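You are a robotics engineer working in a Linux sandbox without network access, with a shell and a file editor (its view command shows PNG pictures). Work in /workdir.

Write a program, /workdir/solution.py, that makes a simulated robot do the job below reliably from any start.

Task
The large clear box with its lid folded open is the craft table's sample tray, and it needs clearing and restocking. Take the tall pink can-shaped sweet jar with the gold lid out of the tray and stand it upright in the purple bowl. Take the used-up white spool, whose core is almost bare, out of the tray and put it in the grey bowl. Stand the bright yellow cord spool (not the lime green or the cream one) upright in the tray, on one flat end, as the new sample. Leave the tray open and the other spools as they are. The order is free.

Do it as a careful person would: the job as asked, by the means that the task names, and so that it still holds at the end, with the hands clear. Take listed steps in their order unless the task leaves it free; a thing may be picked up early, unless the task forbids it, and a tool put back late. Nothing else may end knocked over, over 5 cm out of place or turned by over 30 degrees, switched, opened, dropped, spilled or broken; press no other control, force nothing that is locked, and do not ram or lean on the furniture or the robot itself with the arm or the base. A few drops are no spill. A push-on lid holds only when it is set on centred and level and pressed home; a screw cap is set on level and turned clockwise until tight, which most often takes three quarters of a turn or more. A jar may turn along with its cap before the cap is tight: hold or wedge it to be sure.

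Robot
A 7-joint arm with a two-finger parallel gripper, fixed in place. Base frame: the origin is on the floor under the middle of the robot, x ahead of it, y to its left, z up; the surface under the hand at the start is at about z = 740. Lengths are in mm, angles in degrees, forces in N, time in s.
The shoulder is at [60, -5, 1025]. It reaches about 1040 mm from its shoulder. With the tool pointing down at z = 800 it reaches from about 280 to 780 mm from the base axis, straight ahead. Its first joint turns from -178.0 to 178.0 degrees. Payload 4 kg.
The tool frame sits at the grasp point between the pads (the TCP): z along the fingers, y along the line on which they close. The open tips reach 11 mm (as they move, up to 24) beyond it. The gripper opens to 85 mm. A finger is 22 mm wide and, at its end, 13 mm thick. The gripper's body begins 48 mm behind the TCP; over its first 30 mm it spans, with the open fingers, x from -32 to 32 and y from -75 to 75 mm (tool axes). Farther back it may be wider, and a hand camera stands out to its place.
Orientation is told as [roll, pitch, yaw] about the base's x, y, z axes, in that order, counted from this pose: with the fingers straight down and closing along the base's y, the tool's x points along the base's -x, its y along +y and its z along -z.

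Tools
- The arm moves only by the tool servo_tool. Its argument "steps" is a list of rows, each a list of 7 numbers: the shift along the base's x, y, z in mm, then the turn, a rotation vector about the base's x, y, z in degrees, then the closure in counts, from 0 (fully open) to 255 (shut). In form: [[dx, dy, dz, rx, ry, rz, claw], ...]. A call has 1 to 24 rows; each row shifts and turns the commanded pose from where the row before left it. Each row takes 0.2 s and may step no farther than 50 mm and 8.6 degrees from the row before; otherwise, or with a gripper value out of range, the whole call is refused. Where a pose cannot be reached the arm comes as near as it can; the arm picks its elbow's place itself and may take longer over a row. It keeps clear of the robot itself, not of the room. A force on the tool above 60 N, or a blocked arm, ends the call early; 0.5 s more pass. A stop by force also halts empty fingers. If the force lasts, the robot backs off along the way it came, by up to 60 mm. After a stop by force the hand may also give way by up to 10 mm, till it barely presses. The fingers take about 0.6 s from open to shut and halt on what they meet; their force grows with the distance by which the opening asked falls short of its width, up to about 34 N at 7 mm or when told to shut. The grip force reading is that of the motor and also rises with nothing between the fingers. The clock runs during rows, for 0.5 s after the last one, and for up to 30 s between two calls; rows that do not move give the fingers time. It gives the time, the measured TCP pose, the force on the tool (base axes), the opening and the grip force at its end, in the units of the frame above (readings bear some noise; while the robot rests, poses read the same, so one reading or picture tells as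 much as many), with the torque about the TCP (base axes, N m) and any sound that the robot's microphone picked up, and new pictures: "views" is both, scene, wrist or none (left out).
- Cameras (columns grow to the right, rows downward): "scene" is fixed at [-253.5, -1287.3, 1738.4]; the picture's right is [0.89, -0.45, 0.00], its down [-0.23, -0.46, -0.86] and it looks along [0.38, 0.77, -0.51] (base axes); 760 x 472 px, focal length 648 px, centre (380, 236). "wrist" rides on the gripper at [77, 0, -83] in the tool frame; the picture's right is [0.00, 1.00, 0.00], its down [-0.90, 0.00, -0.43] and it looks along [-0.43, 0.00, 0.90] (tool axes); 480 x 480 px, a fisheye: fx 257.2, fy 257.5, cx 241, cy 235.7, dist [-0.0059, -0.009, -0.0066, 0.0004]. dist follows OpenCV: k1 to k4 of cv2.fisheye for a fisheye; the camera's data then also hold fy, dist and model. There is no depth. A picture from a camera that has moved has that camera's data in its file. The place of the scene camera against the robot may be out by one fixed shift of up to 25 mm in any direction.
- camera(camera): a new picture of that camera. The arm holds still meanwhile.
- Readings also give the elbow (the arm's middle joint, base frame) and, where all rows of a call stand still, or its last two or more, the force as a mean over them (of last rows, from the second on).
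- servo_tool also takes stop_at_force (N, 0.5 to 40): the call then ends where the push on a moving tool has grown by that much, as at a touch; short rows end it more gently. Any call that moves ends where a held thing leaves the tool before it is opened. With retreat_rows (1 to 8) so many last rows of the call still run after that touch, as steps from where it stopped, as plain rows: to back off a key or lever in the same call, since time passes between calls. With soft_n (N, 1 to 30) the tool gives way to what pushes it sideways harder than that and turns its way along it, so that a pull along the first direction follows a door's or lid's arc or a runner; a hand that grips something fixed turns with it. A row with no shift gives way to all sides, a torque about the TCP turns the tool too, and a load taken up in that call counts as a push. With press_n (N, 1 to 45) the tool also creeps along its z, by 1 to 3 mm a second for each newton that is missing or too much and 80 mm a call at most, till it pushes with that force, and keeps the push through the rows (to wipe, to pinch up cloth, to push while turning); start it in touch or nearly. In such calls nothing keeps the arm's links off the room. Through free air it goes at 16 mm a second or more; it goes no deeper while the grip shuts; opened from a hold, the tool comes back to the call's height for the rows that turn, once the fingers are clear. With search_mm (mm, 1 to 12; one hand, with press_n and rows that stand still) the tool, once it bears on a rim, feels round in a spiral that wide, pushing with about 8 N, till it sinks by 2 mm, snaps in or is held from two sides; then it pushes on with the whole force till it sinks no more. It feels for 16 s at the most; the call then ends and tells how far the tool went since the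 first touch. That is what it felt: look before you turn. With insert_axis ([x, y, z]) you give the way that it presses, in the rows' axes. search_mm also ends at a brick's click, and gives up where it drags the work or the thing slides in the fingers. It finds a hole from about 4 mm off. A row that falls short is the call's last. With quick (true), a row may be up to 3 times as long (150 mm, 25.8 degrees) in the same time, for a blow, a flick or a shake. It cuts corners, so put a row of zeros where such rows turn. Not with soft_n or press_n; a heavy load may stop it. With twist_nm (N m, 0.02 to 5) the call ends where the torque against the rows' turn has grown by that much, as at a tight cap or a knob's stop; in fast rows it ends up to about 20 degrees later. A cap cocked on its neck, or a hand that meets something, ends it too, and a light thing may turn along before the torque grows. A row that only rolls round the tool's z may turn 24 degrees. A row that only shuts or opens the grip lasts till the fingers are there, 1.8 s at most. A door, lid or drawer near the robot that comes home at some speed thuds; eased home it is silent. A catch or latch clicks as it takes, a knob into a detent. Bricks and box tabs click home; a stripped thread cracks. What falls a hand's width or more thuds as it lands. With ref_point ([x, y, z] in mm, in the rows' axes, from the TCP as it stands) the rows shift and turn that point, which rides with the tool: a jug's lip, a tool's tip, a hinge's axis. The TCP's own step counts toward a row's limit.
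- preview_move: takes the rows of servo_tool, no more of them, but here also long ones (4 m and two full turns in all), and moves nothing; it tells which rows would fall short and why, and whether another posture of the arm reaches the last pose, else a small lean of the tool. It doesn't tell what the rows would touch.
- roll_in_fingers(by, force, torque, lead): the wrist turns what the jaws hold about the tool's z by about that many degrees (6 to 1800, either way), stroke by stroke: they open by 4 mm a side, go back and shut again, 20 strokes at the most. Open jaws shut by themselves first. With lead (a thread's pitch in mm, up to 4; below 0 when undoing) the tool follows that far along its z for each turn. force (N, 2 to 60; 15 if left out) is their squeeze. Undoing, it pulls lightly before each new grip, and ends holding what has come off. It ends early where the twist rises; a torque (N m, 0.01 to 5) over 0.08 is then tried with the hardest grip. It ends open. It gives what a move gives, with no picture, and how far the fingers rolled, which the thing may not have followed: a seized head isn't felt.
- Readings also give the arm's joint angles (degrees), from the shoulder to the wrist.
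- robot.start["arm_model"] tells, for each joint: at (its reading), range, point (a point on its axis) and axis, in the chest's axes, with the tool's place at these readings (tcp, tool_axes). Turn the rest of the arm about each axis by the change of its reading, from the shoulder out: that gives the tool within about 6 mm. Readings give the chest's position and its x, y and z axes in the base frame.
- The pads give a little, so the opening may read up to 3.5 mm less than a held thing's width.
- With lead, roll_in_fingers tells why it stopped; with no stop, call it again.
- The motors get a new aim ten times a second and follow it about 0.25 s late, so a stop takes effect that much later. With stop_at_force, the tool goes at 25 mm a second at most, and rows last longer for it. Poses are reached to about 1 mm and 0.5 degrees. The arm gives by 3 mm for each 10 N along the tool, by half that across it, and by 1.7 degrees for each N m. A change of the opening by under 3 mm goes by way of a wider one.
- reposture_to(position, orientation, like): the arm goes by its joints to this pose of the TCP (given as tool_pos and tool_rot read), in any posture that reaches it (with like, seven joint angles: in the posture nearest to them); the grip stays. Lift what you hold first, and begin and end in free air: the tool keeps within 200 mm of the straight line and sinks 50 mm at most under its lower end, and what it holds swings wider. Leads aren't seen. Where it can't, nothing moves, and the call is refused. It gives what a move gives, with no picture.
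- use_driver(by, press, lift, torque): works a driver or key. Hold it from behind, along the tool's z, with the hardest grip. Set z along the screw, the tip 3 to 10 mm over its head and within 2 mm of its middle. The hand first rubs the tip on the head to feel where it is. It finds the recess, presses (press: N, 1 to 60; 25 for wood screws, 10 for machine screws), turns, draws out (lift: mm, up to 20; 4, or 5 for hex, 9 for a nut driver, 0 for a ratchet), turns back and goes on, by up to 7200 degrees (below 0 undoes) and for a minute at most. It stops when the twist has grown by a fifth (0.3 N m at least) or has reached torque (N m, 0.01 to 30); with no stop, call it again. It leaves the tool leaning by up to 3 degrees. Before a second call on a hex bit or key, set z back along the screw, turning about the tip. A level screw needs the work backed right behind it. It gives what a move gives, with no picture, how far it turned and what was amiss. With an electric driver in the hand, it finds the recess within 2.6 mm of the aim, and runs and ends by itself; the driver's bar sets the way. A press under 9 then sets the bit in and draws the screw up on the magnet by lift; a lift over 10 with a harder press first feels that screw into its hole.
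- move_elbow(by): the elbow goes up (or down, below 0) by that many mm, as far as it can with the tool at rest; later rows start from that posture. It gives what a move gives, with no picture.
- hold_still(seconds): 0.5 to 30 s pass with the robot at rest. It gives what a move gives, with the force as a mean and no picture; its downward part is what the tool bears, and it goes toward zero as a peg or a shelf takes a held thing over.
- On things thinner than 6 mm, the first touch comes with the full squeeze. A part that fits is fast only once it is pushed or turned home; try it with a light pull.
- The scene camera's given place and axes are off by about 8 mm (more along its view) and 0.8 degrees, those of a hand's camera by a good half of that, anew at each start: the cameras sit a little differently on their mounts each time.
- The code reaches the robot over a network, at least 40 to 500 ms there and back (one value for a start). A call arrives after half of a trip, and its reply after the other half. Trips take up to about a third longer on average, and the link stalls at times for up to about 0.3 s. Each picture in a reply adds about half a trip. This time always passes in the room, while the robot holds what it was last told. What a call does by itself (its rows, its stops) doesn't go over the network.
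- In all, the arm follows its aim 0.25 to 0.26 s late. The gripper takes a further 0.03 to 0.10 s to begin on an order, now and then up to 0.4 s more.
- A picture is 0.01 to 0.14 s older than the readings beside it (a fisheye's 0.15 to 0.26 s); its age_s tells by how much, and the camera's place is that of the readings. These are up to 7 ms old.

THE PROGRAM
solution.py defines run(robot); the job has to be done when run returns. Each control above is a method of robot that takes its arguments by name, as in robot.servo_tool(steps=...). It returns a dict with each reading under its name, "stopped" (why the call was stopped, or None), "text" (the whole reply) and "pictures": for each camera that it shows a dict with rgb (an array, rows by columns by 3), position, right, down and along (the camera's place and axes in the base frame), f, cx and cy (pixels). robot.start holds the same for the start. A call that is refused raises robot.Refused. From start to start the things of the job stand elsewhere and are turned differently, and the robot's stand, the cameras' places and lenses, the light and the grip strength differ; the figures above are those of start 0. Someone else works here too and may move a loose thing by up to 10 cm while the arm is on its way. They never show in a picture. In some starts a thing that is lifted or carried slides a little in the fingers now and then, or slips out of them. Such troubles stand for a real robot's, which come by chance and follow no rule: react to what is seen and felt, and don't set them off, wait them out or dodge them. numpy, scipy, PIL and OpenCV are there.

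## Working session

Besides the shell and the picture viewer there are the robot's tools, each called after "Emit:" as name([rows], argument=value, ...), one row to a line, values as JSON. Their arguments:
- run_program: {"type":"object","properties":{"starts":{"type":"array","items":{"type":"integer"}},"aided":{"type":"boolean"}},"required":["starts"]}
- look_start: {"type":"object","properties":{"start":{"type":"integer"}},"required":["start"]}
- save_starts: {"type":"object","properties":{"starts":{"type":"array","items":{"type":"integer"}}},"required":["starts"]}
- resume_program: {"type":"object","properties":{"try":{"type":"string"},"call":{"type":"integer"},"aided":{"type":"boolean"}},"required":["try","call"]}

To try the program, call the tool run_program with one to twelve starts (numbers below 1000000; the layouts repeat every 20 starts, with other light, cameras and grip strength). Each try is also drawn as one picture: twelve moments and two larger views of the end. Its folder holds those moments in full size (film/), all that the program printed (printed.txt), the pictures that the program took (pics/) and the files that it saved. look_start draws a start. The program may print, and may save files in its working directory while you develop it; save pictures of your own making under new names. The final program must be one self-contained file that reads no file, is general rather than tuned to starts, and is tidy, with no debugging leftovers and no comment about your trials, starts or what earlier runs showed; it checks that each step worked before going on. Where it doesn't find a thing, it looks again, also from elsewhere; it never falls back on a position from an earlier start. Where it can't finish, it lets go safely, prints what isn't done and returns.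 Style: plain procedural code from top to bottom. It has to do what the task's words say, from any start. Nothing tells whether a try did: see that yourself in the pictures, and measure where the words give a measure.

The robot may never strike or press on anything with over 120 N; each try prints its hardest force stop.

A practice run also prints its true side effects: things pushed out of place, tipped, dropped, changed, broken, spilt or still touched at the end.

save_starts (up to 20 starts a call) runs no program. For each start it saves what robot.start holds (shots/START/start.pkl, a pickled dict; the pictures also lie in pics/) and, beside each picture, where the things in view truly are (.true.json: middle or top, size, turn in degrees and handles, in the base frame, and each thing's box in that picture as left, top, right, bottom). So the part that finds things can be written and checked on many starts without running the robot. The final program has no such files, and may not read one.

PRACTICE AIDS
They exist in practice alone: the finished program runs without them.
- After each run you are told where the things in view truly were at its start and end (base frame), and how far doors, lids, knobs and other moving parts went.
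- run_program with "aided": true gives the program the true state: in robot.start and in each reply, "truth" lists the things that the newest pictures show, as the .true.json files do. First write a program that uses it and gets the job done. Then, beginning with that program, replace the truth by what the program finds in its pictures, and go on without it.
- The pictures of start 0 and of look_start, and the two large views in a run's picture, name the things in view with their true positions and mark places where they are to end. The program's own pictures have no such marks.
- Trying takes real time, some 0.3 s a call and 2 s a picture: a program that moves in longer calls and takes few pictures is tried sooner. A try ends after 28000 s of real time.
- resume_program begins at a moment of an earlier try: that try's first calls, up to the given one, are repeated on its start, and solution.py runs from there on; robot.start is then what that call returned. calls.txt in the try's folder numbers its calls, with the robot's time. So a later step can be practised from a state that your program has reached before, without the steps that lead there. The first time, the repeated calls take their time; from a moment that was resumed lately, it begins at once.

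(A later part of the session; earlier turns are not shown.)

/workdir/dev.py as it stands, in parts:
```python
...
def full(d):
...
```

```bash
cd /workdir && cat > sheet.py <<'E'
import sys,glob,os,cv2,numpy as np
def sheet(run,out,lo=0,hi=999,w=180,cols=9):
    fs=[f for f in sorted(glob.glob(f'runs/{run}/pics/*wrist.png')) if lo<=int(os.path.basename(f)[:3])<=hi]
    ims=[]
    for f in fs:
        im=cv2.resize(cv2.imread(f),(w,w),interpolation=cv2.INTER_AREA)
        cv2.putText(im,os.path.basename(f)[:3],(2,14),0,0.5,(0,255,255),1);ims.append(im)
    while len(ims)%cols: ims.append(np.zeros_like(ims[0]))
    cv2.imwrite(out,np.vstack([np.hstack(ims[i:i+cols]) for i in range(0,len(ims),cols)]))
if __name__=='__main__':
    sheet(sys.argv[1],sys.argv[2],*map(int,sys.argv[3:]))
E
ls runs/019_start107/pics | head -8; ls runs/019_start107/pics | wc -l; python3 sheet.py 019_start107 v/s107.png 0 999 170 9; cat runs/019_start107/pics/$(ls runs/019_start107/pics | grep json | sed -n 8p)
```

```text
000_scene.json
000_scene.png
000_wrist.json
000_wrist.png
003_wrist.json
003_wrist.png
004_wrist.json
004_wrist.png
116
{"position": [405.4, 28.7, 1022.3], "right": [0.3427, -0.9395, -0.0002], "down": [-0.8472, -0.3092, 0.4319], "along": [-0.4059, -0.1479, -0.9019], "f": 257.2, "cx": 241.0, "cy": 235.7, "fy": 257.5, "dist": [-0.0059, -0.009, -0.0066, 0.0004], "model": "fisheye", "age_s": 0.207}
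```

View /workdir/v/s107.png

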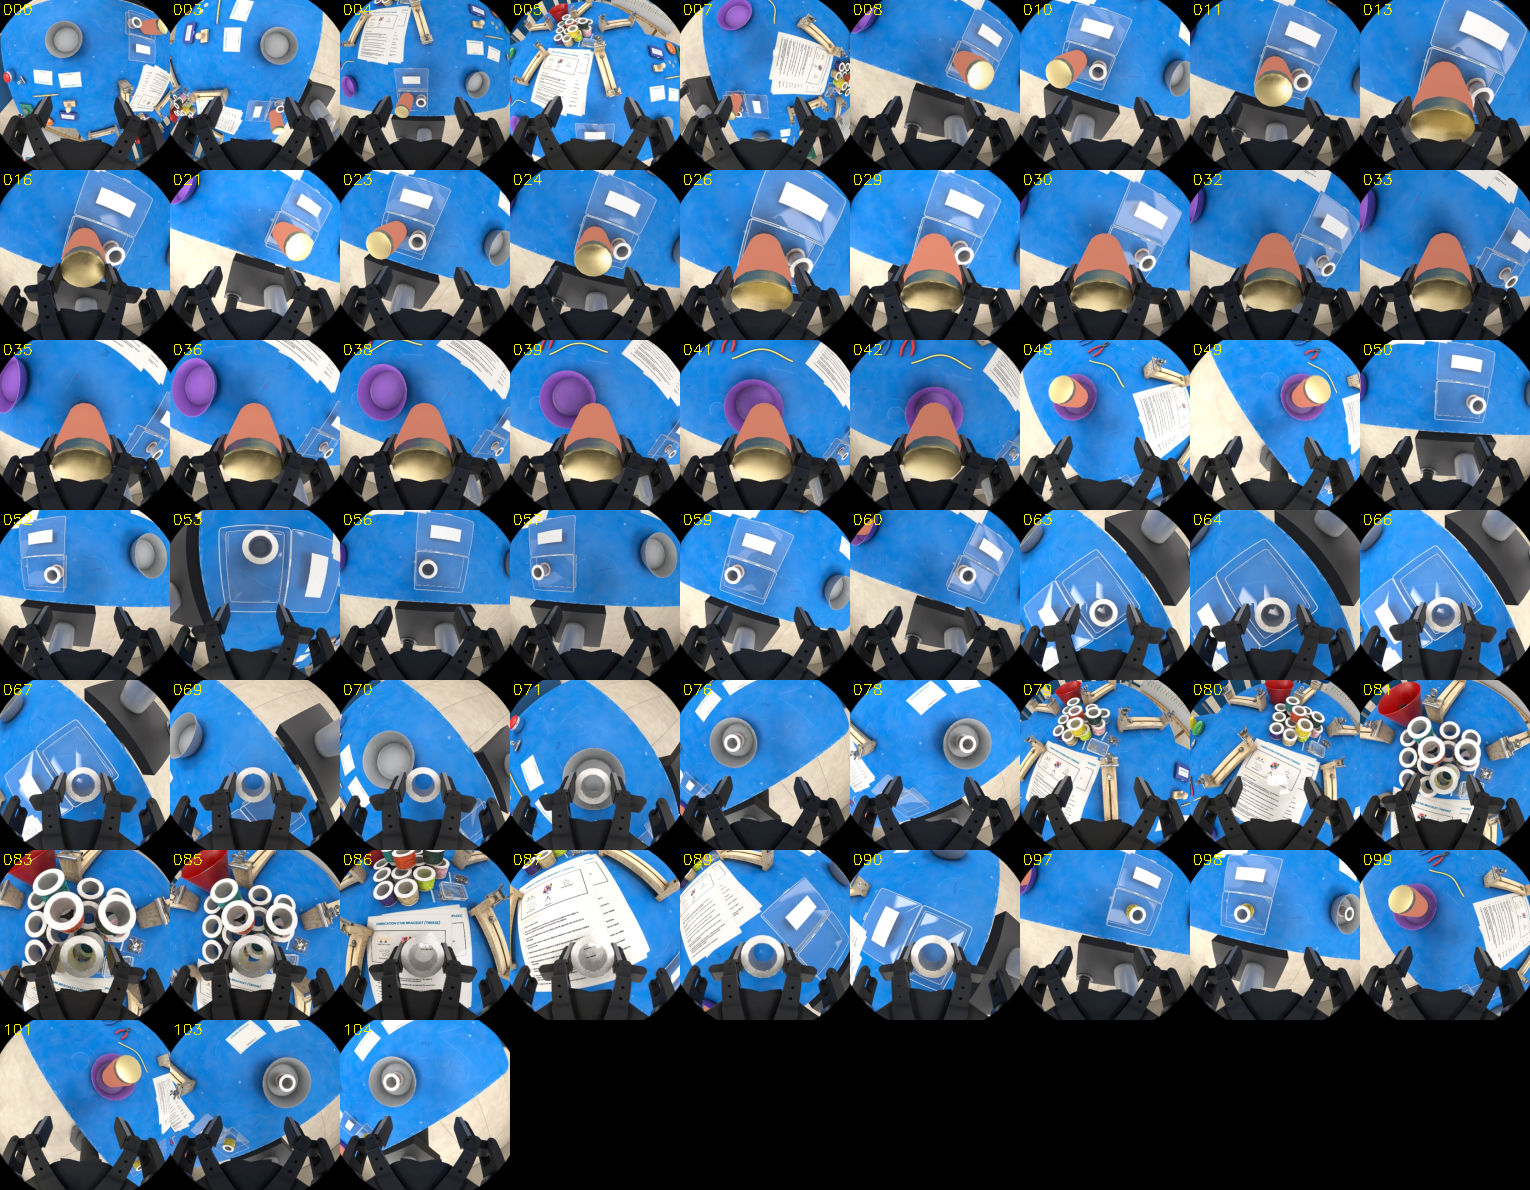

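Emit:
run_program(starts=[110,111,112,113,114,115,116,117,118,119])

```text
start 110: the program ran to its end; ended at 244 s after 55 calls; force stops 0; side effects: none; picture: runs/020_start110/film.png
truly, at the start (base frame, mm): sealed fruit drop jar middle [320.0, 143.0, 807.0], turned -90.0 degrees; kit bowl middle [387.0, 332.0, 765.0], turned 177.0 degrees; used-up cord spool middle [320.0, 67.0, 765.0], turned -90.0 degrees; slop bowl middle [441.0, -161.0, 770.0], turned 45.0 degrees; cord spool middle [882.0, 215.0, 808.0], turned -90.0 degrees; card box middle [320.0, 110.0, 758.0], turned -90.0 degrees; card box lid middle [431.0, 110.0, 783.0], turned to 170.0 degrees (shut 0.0, open 170.0); second jig outer clip lever middle [595.0, 40.0, 829.0], turned to -2.0 degrees (shut -2.0, open 24.0); letter clip middle [612.0, 45.0, 839.0], turned 15.0 degrees
truly, at the end (base frame, mm): sealed fruit drop jar middle [387.0, 331.0, 809.0], turned -90.0 degrees; kit bowl middle [387.0, 332.0, 765.0], turned 177.0 degrees; used-up cord spool middle [444.0, -161.0, 767.0], turned -90.0 degrees; slop bowl middle [441.0, -161.0, 770.0], turned 45.0 degrees; cord spool middle [319.0, 107.0, 765.0], turned -142.0 degrees; card box middle [320.0, 110.0, 758.0], turned -90.0 degrees; workshop card middle [600.0, -210.0, 740.0], turned -85.0 degrees; workshop card middle [585.0, -350.0, 740.0], turned -97.0 degrees; second jig outer clip lever middle [595.0, 40.0, 829.0], turned to -2.0 degrees (shut -2.0, open 24.0); spare clip lever middle [591.0, -477.0, 752.0], turned to -35.0 degrees (shut -35.0, open 24.0); letter clip middle [597.0, -489.0, 762.0], turned -65.0 degrees; letter clip middle [612.0, 45.0, 839.0], turned 15.0 degrees; pencil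 middle [690.0, -360.0, 744.0], turned -82.0 degrees; rubber stamp middle [730.0, -220.0, 775.0], turned -84.0 degrees; card box lid middle [431.0, 110.0, 783.0], turned to 170.0 degrees (shut 0.0, open 170.0); dial middle [560.0, -570.0, 788.0], turned to 0.0 degrees (shut 0.0, open 355.0)
truly, parts that move: card box lid turns from 0 (shut) to 170 (open) degrees: 170 at the start, 170 to 170 on the way, 170 at the end; second jig outer clip lever turns from -2 (shut) to 24 (open) degrees: -2 at the start, -2 to -2 on the way, -2 at the end; spare clip lever turns from -35 (shut) to 24 (open) degrees: -35 at the start, -35 to -35 on the way, -35 at the end; second jig sliding post slides from 0 (shut) to 140 (open) mm: 0 at the start, 0 to 0 on the way, 0 at the end; second jig inner clip lever turns from -2 (shut) to 24 (open) degrees: -2 at the start, -2 to -2 on the way, -2 at the end; second jig wing nut turns from 0 (shut) to 180 (open) degrees: 0 at the start, 0 to 0 on the way, 0 at the end; first jig outer clip lever turns from -2 (shut) to 24 (open) degrees: -2 at the start, -2 to -2 on the way, -2 at the end; first jig inner clip lever turns from -2 (shut) to 24 (open) degrees: -2 at the start, -2 to -2 on the way, -2 at the end
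Done: the tray is cleared and restocked.

start 111: the program ran to its end; ended at 258 s after 58 calls; force stops 0; side effects: none; picture: runs/020_start111/film.png
truly, at the start (base frame, mm): sealed fruit drop jar middle [320.0, 93.0, 807.0], turned -90.0 degrees; kit bowl middle [298.0, 319.0, 765.0], turned 111.0 degrees; used-up cord spool middle [320.0, 17.0, 765.0], turned -90.0 degrees; slop bowl middle [437.0, -402.0, 770.0], turned 133.0 degrees; cord spool middle [882.0, 165.0, 808.0], turned -90.0 degrees; card box middle [320.0, 60.0, 758.0], turned -90.0 degrees; first jig outer clip lever middle [641.0, 440.0, 829.0], turned to -2.0 degrees (shut -2.0, open 24.0); letter clip middle [656.0, 430.0, 839.0], turned -34.0 degrees; card box lid middle [432.0, 60.0, 783.0], turned to 170.0 degrees (shut 0.0, open 170.0); braid bracelet instruction sheet middle [673.0, 254.0, 741.0]; simple bracelet instruction sheet middle [670.0, 201.0, 740.0]; complex bracelet instruction sheet middle [670.0, 198.0, 740.0]; second jig outer clip lever middle [595.0, -10.0, 829.0], turned to -2.0 degrees (shut -2.0, open 24.0); bracelet jig middle [728.0, 381.0, 784.0], turned -34.0 degrees; letter clip middle [612.0, -5.0, 839.0], turned 15.0 degrees; orange braided sample middle [533.0, 511.0, 742.0]
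truly, at the end (base frame, mm): sealed fruit drop jar middle [298.0, 319.0, 809.0], turned -94.0 degrees; kit bowl middle [298.0, 319.0, 765.0], turned 111.0 degrees; used-up cord spool middle [439.0, -401.0, 767.0], turned -90.0 degrees; slop bowl middle [437.0, -402.0, 770.0], turned 133.0 degrees; cord spool middle [319.0, 60.0, 765.0], turned -161.0 degrees; card box middle [320.0, 60.0, 758.0], turned -90.0 degrees; workshop card middle [585.0, -400.0, 740.0], turned -97.0 degrees; spare clip lever middle [591.0, -528.0, 752.0], turned to -35.0 degrees (shut -35.0, open 24.0); dial middle [560.0, -620.0, 788.0], turned to 0.0 degrees (shut 0.0, open 355.0); letter clip middle [597.0, -539.0, 762.0], turned -65.0 degrees; session timer middle [560.0, -620.0, 757.0], turned -90.0 degrees; workshop card middle [600.0, -260.0, 740.0], turned -85.0 degrees; pencil middle [690.0, -410.0, 744.0], turned -82.0 degrees
truly, parts that move: first jig outer clip lever turns from -2 (shut) to 24 (open) degrees: -2 at the start, -2 to -2 on the way, -2 at the end; card box lid turns from 0 (shut) to 170 (open) degrees: 170 at the start, 170 to 170 on the way, 170 at the end; second jig outer clip lever turns from -2 (shut) to 24 (open) degrees: -2 at the start, -2 to -2 on the way, -2 at the end; second jig sliding post slides from 0 (shut) to 140 (open) mm: 0 at the start, 0 to 0 on the way, 0 at the end; second jig inner clip lever turns from -2 (shut) to 24 (open) degrees: -2 at the start, -2 to -2 on the way, -2 at the end; second jig wing nut turns from 0 (shut) to 180 (open) degrees: 0 at the start, 0 to 0 on the way, 0 at the end; first jig sliding post slides from 0 (shut) to 140 (open) mm: 0 at the start, 0 to 0 on the way, 0 at the end; red pliers arm turns from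 0 (shut) to 10 (open) degrees: -0 at the start, -0 to -0 on the way, -0 at the end
Done: the tray is cleared and restocked.

start 112: the program ran to its end; ended at 240 s after 54 calls; force stops 0; side effects: none; picture: runs/020_start112/film.png
truly, at the start (base frame, mm): sealed fruit drop jar middle [320.0, 93.0, 807.0], turned -90.0 degrees; kit bowl middle [287.0, 261.0, 765.0], turned 72.0 degrees; used-up cord spool middle [320.0, 17.0, 765.0], turned -90.0 degrees; slop bowl middle [266.0, -166.0, 770.0], turned 114.0 degrees; cord spool middle [882.0, 165.0, 808.0], turned -90.0 degrees; card box middle [320.0, 60.0, 758.0], turned -90.0 degrees; second jig outer clip lever middle [595.0, -10.0, 829.0], turned to -2.0 degrees (shut -2.0, open 24.0); letter clip middle [612.0, -5.0, 839.0], turned 15.0 degrees; workshop card middle [600.0, -260.0, 740.0], turned -85.0 degrees; card box lid middle [432.0, 60.0, 783.0], turned to 170.0 degrees (shut 0.0, open 170.0); workshop card middle [585.0, -400.0, 740.0], turned -97.0 degrees
truly, at the end (base frame, mm): sealed fruit drop jar middle [285.0, 260.0, 809.0], turned -93.0 degrees; kit bowl middle [287.0, 261.0, 765.0], turned 72.0 degrees; used-up cord spool middle [270.0, -166.0, 767.0], turned -90.0 degrees; slop bowl middle [267.0, -166.0, 770.0], turned 114.0 degrees; cord spool middle [321.0, 62.0, 765.0], turned -150.0 degrees; card box middle [320.0, 60.0, 758.0], turned -90.0 degrees; card box lid middle [432.0, 60.0, 783.0], turned to 170.0 degrees (shut 0.0, open 170.0)
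truly, parts that move: second jig outer clip lever turns from -2 (shut) to 24 (open) degrees: -2 at the start, -2 to -2 on the way, -2 at the end; card box lid turns from 0 (shut) to 170 (open) degrees: 170 at the start, 170 to 170 on the way, 170 at the end; second jig sliding post slides from 0 (shut) to 140 (open) mm: 0 at the start, 0 to 0 on the way, 0 at the end; second jig inner clip lever turns from -2 (shut) to 24 (open) degrees: -2 at the start, -2 to -2 on the way, -2 at the end; second jig wing nut turns from 0 (shut) to 180 (open) degrees: 0 at the start, 0 to 0 on the way, 0 at the end; first jig outer clip lever turns from -2 (shut) to 24 (open) degrees: -2 at the start, -2 to -2 on the way, -2 at the end; first jig sliding post slides from 0 (shut) to 140 (open) mm: 0 at the start, 0 to 0 on the way, 0 at the end; red pliers arm turns from 0 (shut) to 10 (open) degrees: -0 at the start, -0 to -0 on the way, -0 at the end
Done: the tray is cleared and restocked.

start 113: the program ran to its end; ended at 283 s after 57 calls; force stops 0; side effects: none; picture: runs/020_start113/film.png
truly, at the start (base frame, mm): sealed fruit drop jar middle [320.0, 43.0, 807.0], turned -90.0 degrees; kit bowl middle [264.0, 248.0, 765.0], turned -12.0 degrees; used-up cord spool middle [320.0, -33.0, 765.0], turned -90.0 degrees; slop bowl middle [431.0, -415.0, 770.0], turned -12.0 degrees; cord spool middle [882.0, 115.0, 808.0], turned -90.0 degrees; card box middle [320.0, 10.0, 758.0], turned -90.0 degrees; second jig outer clip lever middle [595.0, -60.0, 829.0], turned to -2.0 degrees (shut -2.0, open 24.0); letter clip middle [612.0, -55.0, 839.0], turned 15.0 degrees; card box lid middle [431.0, 10.0, 783.0], turned to 170.0 degrees (shut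 0.0, open 170.0); bracelet jig middle [696.0, -32.0, 784.0], turned 15.0 degrees; second jig sliding post middle [727.0, -23.0, 784.0], slid to 0.0 (shut 0.0, open 140.0); second jig inner clip lever middle [781.0, -9.0, 829.0], turned to -2.0 degrees (shut -2.0, open 24.0); second jig wing nut middle [755.0, -16.0, 787.0], turned to 0.0 degrees (shut 0.0, open 180.0); letter clip middle [798.0, -5.0, 839.0], turned 15.0 degrees; complex bracelet instruction sheet middle [670.0, 148.0, 740.0]; simple bracelet instruction sheet middle [670.0, 151.0, 740.0]
truly, at the end (base frame, mm): sealed fruit drop jar middle [264.0, 247.0, 809.0], turned -90.0 degrees; kit bowl middle [264.0, 248.0, 765.0], turned -12.0 degrees; used-up cord spool middle [430.0, -414.0, 767.0], turned -90.0 degrees; slop bowl middle [431.0, -415.0, 770.0], turned -12.0 degrees; cord spool middle [317.0, 10.0, 765.0], turned 116.0 degrees; card box middle [320.0, 10.0, 758.0], turned -90.0 degrees; workshop card middle [585.0, -450.0, 740.0], turned -97.0 degrees; workshop card middle [600.0, -310.0, 740.0], turned -85.0 degrees; spare clip lever middle [591.0, -578.0, 752.0], turned to -35.0 degrees (shut -35.0, open 24.0); letter clip middle [597.0, -589.0, 762.0], turned -65.0 degrees; dial middle [560.0, -670.0, 788.0], turned to 0.0 degrees (shut 0.0, open 355.0); session timer middle [560.0, -670.0, 757.0], turned -90.0 degrees; pencil middle [690.0, -460.0, 744.0], turned -82.0 degrees
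truly, parts that move: second jig outer clip lever turns from -2 (shut) to 24 (open) degrees: -2 at the start, -2 to -2 on the way, -2 at the end; card box lid turns from 0 (shut) to 170 (open) degrees: 170 at the start, 170 to 170 on the way, 170 at the end; second jig sliding post slides from 0 (shut) to 140 (open) mm: 0 at the start, 0 to 0 on the way, 0 at the end; second jig inner clip lever turns from -2 (shut) to 24 (open) degrees: -2 at the start, -2 to -2 on the way, -2 at the end; second jig wing nut turns from 0 (shut) to 180 (open) degrees: 0 at the start, 0 to 0 on the way, 0 at the end; first jig outer clip lever turns from -2 (shut) to 24 (open) degrees: -2 at the start, -2 to -2 on the way, -2 at the end; first jig sliding post slides from 0 (shut) to 140 (open) mm: 0 at the start, 0 to 0 on the way, 0 at the end; first jig inner clip lever turns from -2 (shut) to 24 (open) degrees: -2 at the start, -2 to -2 on the way, -2 at the end
Done: the tray is cleared and restocked.

start 114: the program ran to its end; ended at 262 s after 55 calls; force stops 0; side effects: none; picture: runs/020_start114/film.png
truly, at the start (base frame, mm): sealed fruit drop jar middle [320.0, 93.0, 807.0], turned -90.0 degrees; kit bowl middle [382.0, 342.0, 765.0], turned 125.0 degrees; used-up cord spool middle [320.0, 17.0, 765.0], turned -90.0 degrees; slop bowl middle [388.0, -185.0, 770.0], turned 152.0 degrees; cord spool middle [882.0, 165.0, 808.0], turned -90.0 degrees; card box middle [320.0, 60.0, 758.0], turned -90.0 degrees; second jig outer clip lever middle [595.0, -10.0, 829.0], turned to -2.0 degrees (shut -2.0, open 24.0); card box lid middle [432.0, 60.0, 783.0], turned to 170.0 degrees (shut 0.0, open 170.0); letter clip middle [612.0, -5.0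, 839.0], turned 15.0 degrees; bracelet jig middle [696.0, 18.0, 784.0], turned 15.0 degrees; second jig sliding post middle [727.0, 27.0, 784.0], slid to 0.0 (shut 0.0, open 140.0); second jig inner clip lever middle [781.0, 41.0, 829.0], turned to -2.0 degrees (shut -2.0, open 24.0); letter clip middle [798.0, 45.0, 839.0], turned 15.0 degrees; complex bracelet instruction sheet middle [670.0, 198.0, 740.0]; simple bracelet instruction sheet middle [670.0, 201.0, 740.0]
truly, at the end (base frame, mm): sealed fruit drop jar middle [381.0, 343.0, 809.0], turned -90.0 degrees; kit bowl middle [382.0, 342.0, 765.0], turned 126.0 degrees; used-up cord spool middle [389.0, -184.0, 767.0], turned -84.0 degrees; slop bowl middle [388.0, -185.0, 770.0], turned 152.0 degrees; cord spool middle [320.0, 61.0, 765.0], turned -155.0 degrees; card box middle [320.0, 60.0, 758.0], turned -90.0 degrees; workshop card middle [600.0, -260.0, 740.0], turned -85.0 degrees; workshop card middle [585.0, -400.0, 740.0], turned -97.0 degrees; card box lid middle [432.0, 60.0, 783.0], turned to 170.0 degrees (shut 0.0, open 170.0); second jig outer clip lever middle [595.0, -10.0, 829.0], turned to -2.0 degrees (shut -2.0, open 24.0); letter clip middle [612.0, -5.0, 839.0], turned 15.0 degrees; pencil middle [690.0, -410.0, 744.0], turned -82.0 degrees; rubber stamp middle [730.0, -270.0, 775.0], turned -84.0 degrees
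truly, parts that move: second jig outer clip lever turns from -2 (shut) to 24 (open) degrees: -2 at the start, -2 to -2 on the way, -2 at the end; card box lid turns from 0 (shut) to 170 (open) degrees: 170 at the start, 170 to 170 on the way, 170 at the end; second jig sliding post slides from 0 (shut) to 140 (open) mm: 0 at the start, 0 to 0 on the way, 0 at the end; second jig inner clip lever turns from -2 (shut) to 24 (open) degrees: -2 at the start, -2 to -2 on the way, -2 at the end; second jig wing nut turns from 0 (shut) to 180 (open) degrees: 0 at the start, 0 to 0 on the way, 0 at the end; first jig outer clip lever turns from -2 (shut) to 24 (open) degrees: -2 at the start, -2 to -2 on the way, -2 at the end; first jig sliding post slides from 0 (shut) to 140 (open) mm: 0 at the start, 0 to 0 on the way, 0 at the end; red pliers arm turns from 0 (shut) to 10 (open) degrees: -0 at the start, -0 to -0 on the way, -0 at the end
Done: the tray is cleared and restocked.

start 115: the program ran to its end; ended at 248 s after 56 calls; force stops 0; side effects: none; picture: runs/020_start115/film.png
truly, at the start (base frame, mm): sealed fruit drop jar middle [320.0, 93.0, 807.0], turned -90.0 degrees; kit bowl middle [397.0, 266.0, 765.0], turned -107.0 degrees; used-up cord spool middle [320.0, 17.0, 765.0], turned -90.0 degrees; slop bowl middle [323.0, -275.0, 770.0], turned 96.0 degrees; cord spool middle [882.0, 165.0, 808.0], turned -90.0 degrees; card box middle [320.0, 60.0, 758.0], turned -90.0 degrees; second jig outer clip lever middle [595.0, -10.0, 829.0], turned to -2.0 degrees (shut -2.0, open 24.0); letter clip middle [612.0, -5.0, 839.0], turned 15.0 degrees; card box lid middle [432.0, 60.0, 783.0], turned to 170.0 degrees (shut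 0.0, open 170.0); workshop card middle [600.0, -260.0, 740.0], turned -85.0 degrees; bracelet jig middle [696.0, 18.0, 784.0], turned 15.0 degrees; second jig sliding post middle [727.0, 27.0, 784.0], slid to 0.0 (shut 0.0, open 140.0); rubber stamp middle [730.0, -270.0, 775.0], turned -84.0 degrees; second jig inner clip lever middle [781.0, 41.0, 829.0], turned to -2.0 degrees (shut -2.0, open 24.0); workshop card middle [585.0, -400.0, 740.0], turned -97.0 degrees; letter clip middle [798.0, 45.0, 839.0], turned 15.0 degrees
truly, at the end (base frame, mm): sealed fruit drop jar middle [396.0, 267.0, 809.0], turned -90.0 degrees; kit bowl middle [397.0, 266.0, 765.0], turned -107.0 degrees; used-up cord spool middle [323.0, -274.0, 767.0], turned -90.0 degrees; slop bowl middle [323.0, -275.0, 770.0], turned 96.0 degrees; cord spool middle [320.0, 58.0, 765.0], turned -146.0 degrees; card box middle [320.0, 60.0, 758.0], turned -90.0 degrees; workshop card middle [585.0, -400.0, 740.0], turned -97.0 degrees; workshop card middle [600.0, -260.0, 740.0], turned -85.0 degrees
truly, parts that move: second jig outer clip lever turns from -2 (shut) to 24 (open) degrees: -2 at the start, -2 to -2 on the way, -2 at the end; card box lid turns from 0 (shut) to 170 (open) degrees: 170 at the start, 170 to 170 on the way, 170 at the end; second jig sliding post slides from 0 (shut) to 140 (open) mm: 0 at the start, 0 to 0 on the way, 0 at the end; second jig inner clip lever turns from -2 (shut) to 24 (open) degrees: -2 at the start, -2 to -2 on the way, -2 at the end; second jig wing nut turns from 0 (shut) to 180 (open) degrees: 0 at the start, 0 to 0 on the way, 0 at the end; first jig outer clip lever turns from -2 (shut) to 24 (open) degrees: -2 at the start, -2 to -2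 on the way, -2 at the end; first jig sliding post slides from 0 (shut) to 140 (open) mm: 0 at the start, 0 to 0 on the way, 0 at the end; red pliers arm turns from 0 (shut) to 10 (open) degrees: -0 at the start, -0 to -0 on the way, -0 at the end
Done: the tray is cleared and restocked.

start 116: the program ran to its end; ended at 254 s after 56 calls; force stops 0; side effects: none; picture: runs/020_start116/film.png
truly, at the start (base frame, mm): sealed fruit drop jar middle [320.0, 93.0, 807.0], turned -90.0 degrees; kit bowl middle [321.0, 326.0, 765.0], turned 177.0 degrees; used-up cord spool middle [320.0, 17.0, 765.0], turned -90.0 degrees; slop bowl middle [298.0, -195.0, 770.0], turned 45.0 degrees; cord spool middle [882.0, 165.0, 808.0], turned -90.0 degrees; card box middle [320.0, 60.0, 758.0], turned -90.0 degrees; workshop card middle [600.0, -260.0, 740.0], turned -85.0 degrees; workshop card middle [585.0, -400.0, 740.0], turned -97.0 degrees; second jig outer clip lever middle [595.0, -10.0, 829.0], turned to -2.0 degrees (shut -2.0, open 24.0); spare clip lever middle [591.0, -528.0, 752.0], turned to -35.0 degrees (shut -35.0, open 24.0); pencil middle [690.0, -410.0, 744.0], turned -82.0 degrees; rubber stamp middle [730.0, -270.0, 775.0], turned -84.0 degrees; letter clip middle [597.0, -539.0, 762.0], turned -65.0 degrees; letter clip middle [612.0, -5.0, 839.0], turned 15.0 degrees; dial middle [560.0, -620.0, 788.0], turned to 0.0 degrees (shut 0.0, open 355.0); pendant press lever middle [778.0, -580.0, 1021.0], turned to -0.0 degrees (shut 0.0, open 17.0)
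truly, at the end (base frame, mm): sealed fruit drop jar middle [320.0, 324.0, 809.0], turned -90.0 degrees; kit bowl middle [321.0, 326.0, 765.0], turned 177.0 degrees; used-up cord spool middle [298.0, -193.0, 767.0], turned -90.0 degrees; slop bowl middle [298.0, -195.0, 770.0], turned 45.0 degrees; cord spool middle [321.0, 59.0, 765.0], turned -147.0 degrees; card box middle [320.0, 60.0, 758.0], turned -90.0 degrees; card box lid middle [431.0, 60.0, 783.0], turned to 170.0 degrees (shut 0.0, open 170.0); workshop card middle [600.0, -260.0, 740.0], turned -85.0 degrees; workshop card middle [585.0, -400.0, 740.0], turned -97.0 degrees
truly, parts that move: second jig outer clip lever turns from -2 (shut) to 24 (open) degrees: -2 at the start, -2 to -2 on the way, -2 at the end; spare clip lever turns from -35 (shut) to 24 (open) degrees: -35 at the start, -35 to -35 on the way, -35 at the end; dial turns from 0 (shut) to 355 (open) degrees: 0 at the start, 0 to 0 on the way, 0 at the end; pendant press lever turns from 0 (shut) to 17 (open) degrees: -0 at the start, -0 to -0 on the way, -0 at the end; card box lid turns from 0 (shut) to 170 (open) degrees: 170 at the start, 170 to 170 on the way, 170 at the end; second jig sliding post slides from 0 (shut) to 140 (open) mm: 0 at the start, 0 to 0 on the way, 0 at the end; second jig inner clip lever turns from -2 (shut) to 24 (open) degrees: -2 at the start, -2 to -2 on the way, -2 at the end; second jig wing nut turns from 0 (shut) to 180 (open) degrees: 0 at the start, 0 to 0 on the way, 0 at the end
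Done: the tray is cleared and restocked.

start 117: the program ran to its end; ended at 273 s after 53 calls; force stops 0; side effects: none; picture: runs/020_start117/film.png
truly, at the start (base frame, mm): sealed fruit drop jar middle [320.0, 93.0, 807.0], turned -90.0 degrees; kit bowl middle [267.0, 228.0, 765.0], turned -98.0 degrees; used-up cord spool middle [320.0, 17.0, 765.0], turned -90.0 degrees; slop bowl middle [264.0, -162.0, 770.0], turned -163.0 degrees; cord spool middle [882.0, 165.0, 808.0], turned -90.0 degrees; card box middle [320.0, 60.0, 758.0], turned -90.0 degrees; card box lid middle [431.0, 60.0, 783.0], turned to 170.0 degrees (shut 0.0, open 170.0); second jig outer clip lever middle [595.0, -10.0, 829.0], turned to -2.0 degrees (shut -2.0, open 24.0); letter clip middle [612.0, -5.0, 839.0], turned 15.0 degrees; first jig outer clip lever middle [641.0, 440.0, 829.0], turned to -2.0 degrees (shut -2.0, open 24.0); letter clip middle [655.0, 430.0, 839.0], turned -34.0 degrees; complex bracelet instruction sheet middle [670.0, 198.0, 740.0]; simple bracelet instruction sheet middle [670.0, 201.0, 740.0]
truly, at the end (base frame, mm): sealed fruit drop jar middle [266.0, 228.0, 809.0], turned -90.0 degrees; kit bowl middle [267.0, 228.0, 765.0], turned -97.0 degrees; used-up cord spool middle [264.0, -162.0, 767.0], turned -90.0 degrees; slop bowl middle [264.0, -162.0, 770.0], turned -163.0 degrees; cord spool middle [320.0, 62.0, 765.0], turned -158.0 degrees; card box middle [320.0, 60.0, 758.0], turned -90.0 degrees; card box lid middle [432.0, 60.0, 783.0], turned to 170.0 degrees (shut 0.0, open 170.0)
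truly, parts that move: card box lid turns from 0 (shut) to 170 (open) degrees: 170 at the start, 170 to 170 on the way, 170 at the end; second jig outer clip lever turns from -2 (shut) to 24 (open) degrees: -2 at the start, -2 to -2 on the way, -2 at the end; first jig outer clip lever turns from -2 (shut) to 24 (open) degrees: -2 at the start, -2 to -2 on the way, -2 at the end; second jig sliding post slides from 0 (shut) to 140 (open) mm: 0 at the start, 0 to 0 on the way, 0 at the end; second jig inner clip lever turns from -2 (shut) to 24 (open) degrees: -2 at the start, -2 to -2 on the way, -2 at the end; second jig wing nut turns from 0 (shut) to 180 (open) degrees: 0 at the start, 0 to 0 on the way, 0 at the end; first jig sliding post slides from 0 (shut) to 140 (open) mm: 0 at the start, 0 to 0 on the way, 0 at the end; clasp box lid turns from 0 (shut) to 170 (open) degrees: -0 at the start, -0 to -0 on the way, -0 at the end
Done: the tray is cleared and restocked.

start 118: the program ran to its end; ended at 284 s after 63 calls; force stops 0; side effects: none; picture: runs/020_start118/film.png
truly, at the start (base frame, mm): sealed fruit drop jar middle [320.0, 93.0, 807.0], turned -90.0 degrees; kit bowl middle [346.0, 261.0, 765.0], turned 32.0 degrees; used-up cord spool middle [320.0, 17.0, 765.0], turned -90.0 degrees; slop bowl middle [439.0, -339.0, 770.0], turned 108.0 degrees; cord spool middle [882.0, 165.0, 808.0], turned -90.0 degrees; card box middle [320.0, 60.0, 758.0], turned -90.0 degrees; card box lid middle [432.0, 60.0, 783.0], turned to 170.0 degrees (shut 0.0, open 170.0); second jig outer clip lever middle [595.0, -10.0, 829.0], turned to -2.0 degrees (shut -2.0, open 24.0); letter clip middle [612.0, -5.0, 839.0], turned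 15.0 degrees; complex bracelet instruction sheet middle [670.0, 198.0, 740.0]; simple bracelet instruction sheet middle [670.0, 201.0, 740.0]; braid bracelet instruction sheet middle [673.0, 254.0, 741.0]; bracelet jig middle [696.0, 18.0, 784.0], turned 15.0 degrees; first jig outer clip lever middle [641.0, 440.0, 829.0], turned to -2.0 degrees (shut -2.0, open 24.0); letter clip middle [656.0, 430.0, 839.0], turned -34.0 degrees; second jig sliding post middle [727.0, 27.0, 784.0], slid to 0.0 (shut 0.0, open 140.0)
truly, at the end (base frame, mm): sealed fruit drop jar middle [346.0, 260.0, 809.0], turned -90.0 degrees; kit bowl middle [346.0, 261.0, 765.0], turned 32.0 degrees; used-up cord spool middle [439.0, -340.0, 767.0], turned -87.0 degrees; slop bowl middle [439.0, -339.0, 770.0], turned 108.0 degrees; cord spool middle [322.0, 60.0, 765.0], turned -147.0 degrees; card box middle [320.0, 60.0, 758.0], turned -90.0 degrees; workshop card middle [585.0, -400.0, 740.0], turned -97.0 degrees; workshop card middle [600.0, -260.0, 740.0], turned -85.0 degrees; spare clip lever middle [591.0, -528.0, 752.0], turned to -35.0 degrees (shut -35.0, open 24.0); letter clip middle [597.0, -539.0, 762.0], turned -65.0 degrees; dial middle [560.0, -620.0, 788.0], turned to 0.0 degrees (shut 0.0, open 355.0); session timer middle [560.0, -620.0, 757.0], turned -90.0 degrees; pencil middle [690.0, -410.0, 744.0], turned -82.0 degrees
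truly, parts that move: card box lid turns from 0 (shut) to 170 (open) degrees: 170 at the start, 170 to 170 on the way, 170 at the end; second jig outer clip lever turns from -2 (shut) to 24 (open) degrees: -2 at the start, -2 to -2 on the way, -2 at the end; first jig outer clip lever turns from -2 (shut) to 24 (open) degrees: -2 at the start, -2 to -2 on the way, -2 at the end; second jig sliding post slides from 0 (shut) to 140 (open) mm: 0 at the start, 0 to 0 on the way, 0 at the end; second jig inner clip lever turns from -2 (shut) to 24 (open) degrees: -2 at the start, -2 to -2 on the way, -2 at the end; second jig wing nut turns from 0 (shut) to 180 (open) degrees: 0 at the start, 0 to 0 on the way, 0 at the end; first jig sliding post slides from 0 (shut) to 140 (open) mm: 0 at the start, 0 to 0 on the way, 0 at the end; red pliers arm turns from 0 (shut) to 10 (open) degrees: -0 at the start, -0 to -0 on the way, -0 at the end
Done: the tray is cleared and restocked.

start 119: the program ran to its end; ended at 275 s after 59 calls; force stops 0; side effects: none; picture: runs/020_start119/film.png
truly, at the start (base frame, mm): sealed fruit drop jar middle [320.0, 43.0, 807.0], turned -90.0 degrees; kit bowl middle [393.0, 301.0, 765.0], turned 151.0 degrees; used-up cord spool middle [320.0, -33.0, 765.0], turned -90.0 degrees; slop bowl middle [272.0, -416.0, 770.0], turned 15.0 degrees; cord spool middle [882.0, 115.0, 808.0], turned -90.0 degrees; card box middle [320.0, 10.0, 758.0], turned -90.0 degrees; card box lid middle [431.0, 10.0, 783.0], turned to 170.0 degrees (shut 0.0, open 170.0); second jig outer clip lever middle [595.0, -60.0, 829.0], turned to -2.0 degrees (shut -2.0, open 24.0); letter clip middle [612.0, -55.0, 839.0], turned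 15.0 degrees; bracelet jig middle [696.0, -32.0, 784.0], turned 15.0 degrees; complex bracelet instruction sheet middle [670.0, 148.0, 740.0]; simple bracelet instruction sheet middle [670.0, 151.0, 740.0]; second jig sliding post middle [727.0, -23.0, 784.0], slid to 0.0 (shut 0.0, open 140.0); second jig inner clip lever middle [781.0, -9.0, 829.0], turned to -2.0 degrees (shut -2.0, open 24.0); braid bracelet instruction sheet middle [673.0, 204.0, 741.0]
truly, at the end (base frame, mm): sealed fruit drop jar middle [393.0, 303.0, 809.0], turned -89.0 degrees; kit bowl middle [393.0, 301.0, 765.0], turned 151.0 degrees; used-up cord spool middle [271.0, -416.0, 767.0], turned -102.0 degrees; slop bowl middle [272.0, -416.0, 770.0], turned 15.0 degrees; cord spool middle [321.0, 12.0, 765.0], turned -159.0 degrees; card box middle [320.0, 10.0, 758.0], turned -90.0 degrees
truly, parts that move: card box lid turns from 0 (shut) to 170 (open) degrees: 170 at the start, 170 to 170 on the way, 170 at the end; second jig outer clip lever turns from -2 (shut) to 24 (open) degrees: -2 at the start, -2 to -2 on the way, -2 at the end; second jig sliding post slides from 0 (shut) to 140 (open) mm: 0 at the start, 0 to 0 on the way, 0 at the end; second jig inner clip lever turns from -2 (shut) to 24 (open) degrees: -2 at the start, -2 to -2 on the way, -2 at the end; second jig wing nut turns from 0 (shut) to 180 (open) degrees: 0 at the start, 0 to 0 on the way, 0 at the end; first jig outer clip lever turns from -2 (shut) to 24 (open) degrees: -2 at the start, -2 to -2 on the way, -2 at the end; first jig sliding post slides from 0 (shut) to 140 (open) mm: 0 at the start, 0 to 0 on the way, 0 at the end; first jig inner clip lever turns from -2 (shut) to 24 (open) degrees: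 -2 at the start, -2 to -2 on the way, -2 at the end
Done: the tray is cleared and restocked.
```

```bash
cd /workdir && cat > sheet2.py <<'E'
import sys,glob,os,cv2,numpy as np
from sheet import sheet
out=[]
for r in sys.argv[2:]:
    d=glob.glob(f'runs/*_start{r}')[-1].split('/')[1]
    sheet(d,'/tmp/s.png',8,999,118,14); im=cv2.imread('/tmp/s.png')
    bar=np.full((18,im.shape[1],3),255,np.uint8); cv2.putText(bar,d,(2,14),0,0.5,(0,0,0),1); out+=[bar,im]
cv2.imwrite(sys.argv[1],np.vstack(out))
E
python3 sheet2.py v/a.png 103 104 105; python3 sheet2.py v/b.png 106 108 118
```

```text
(no output)
```

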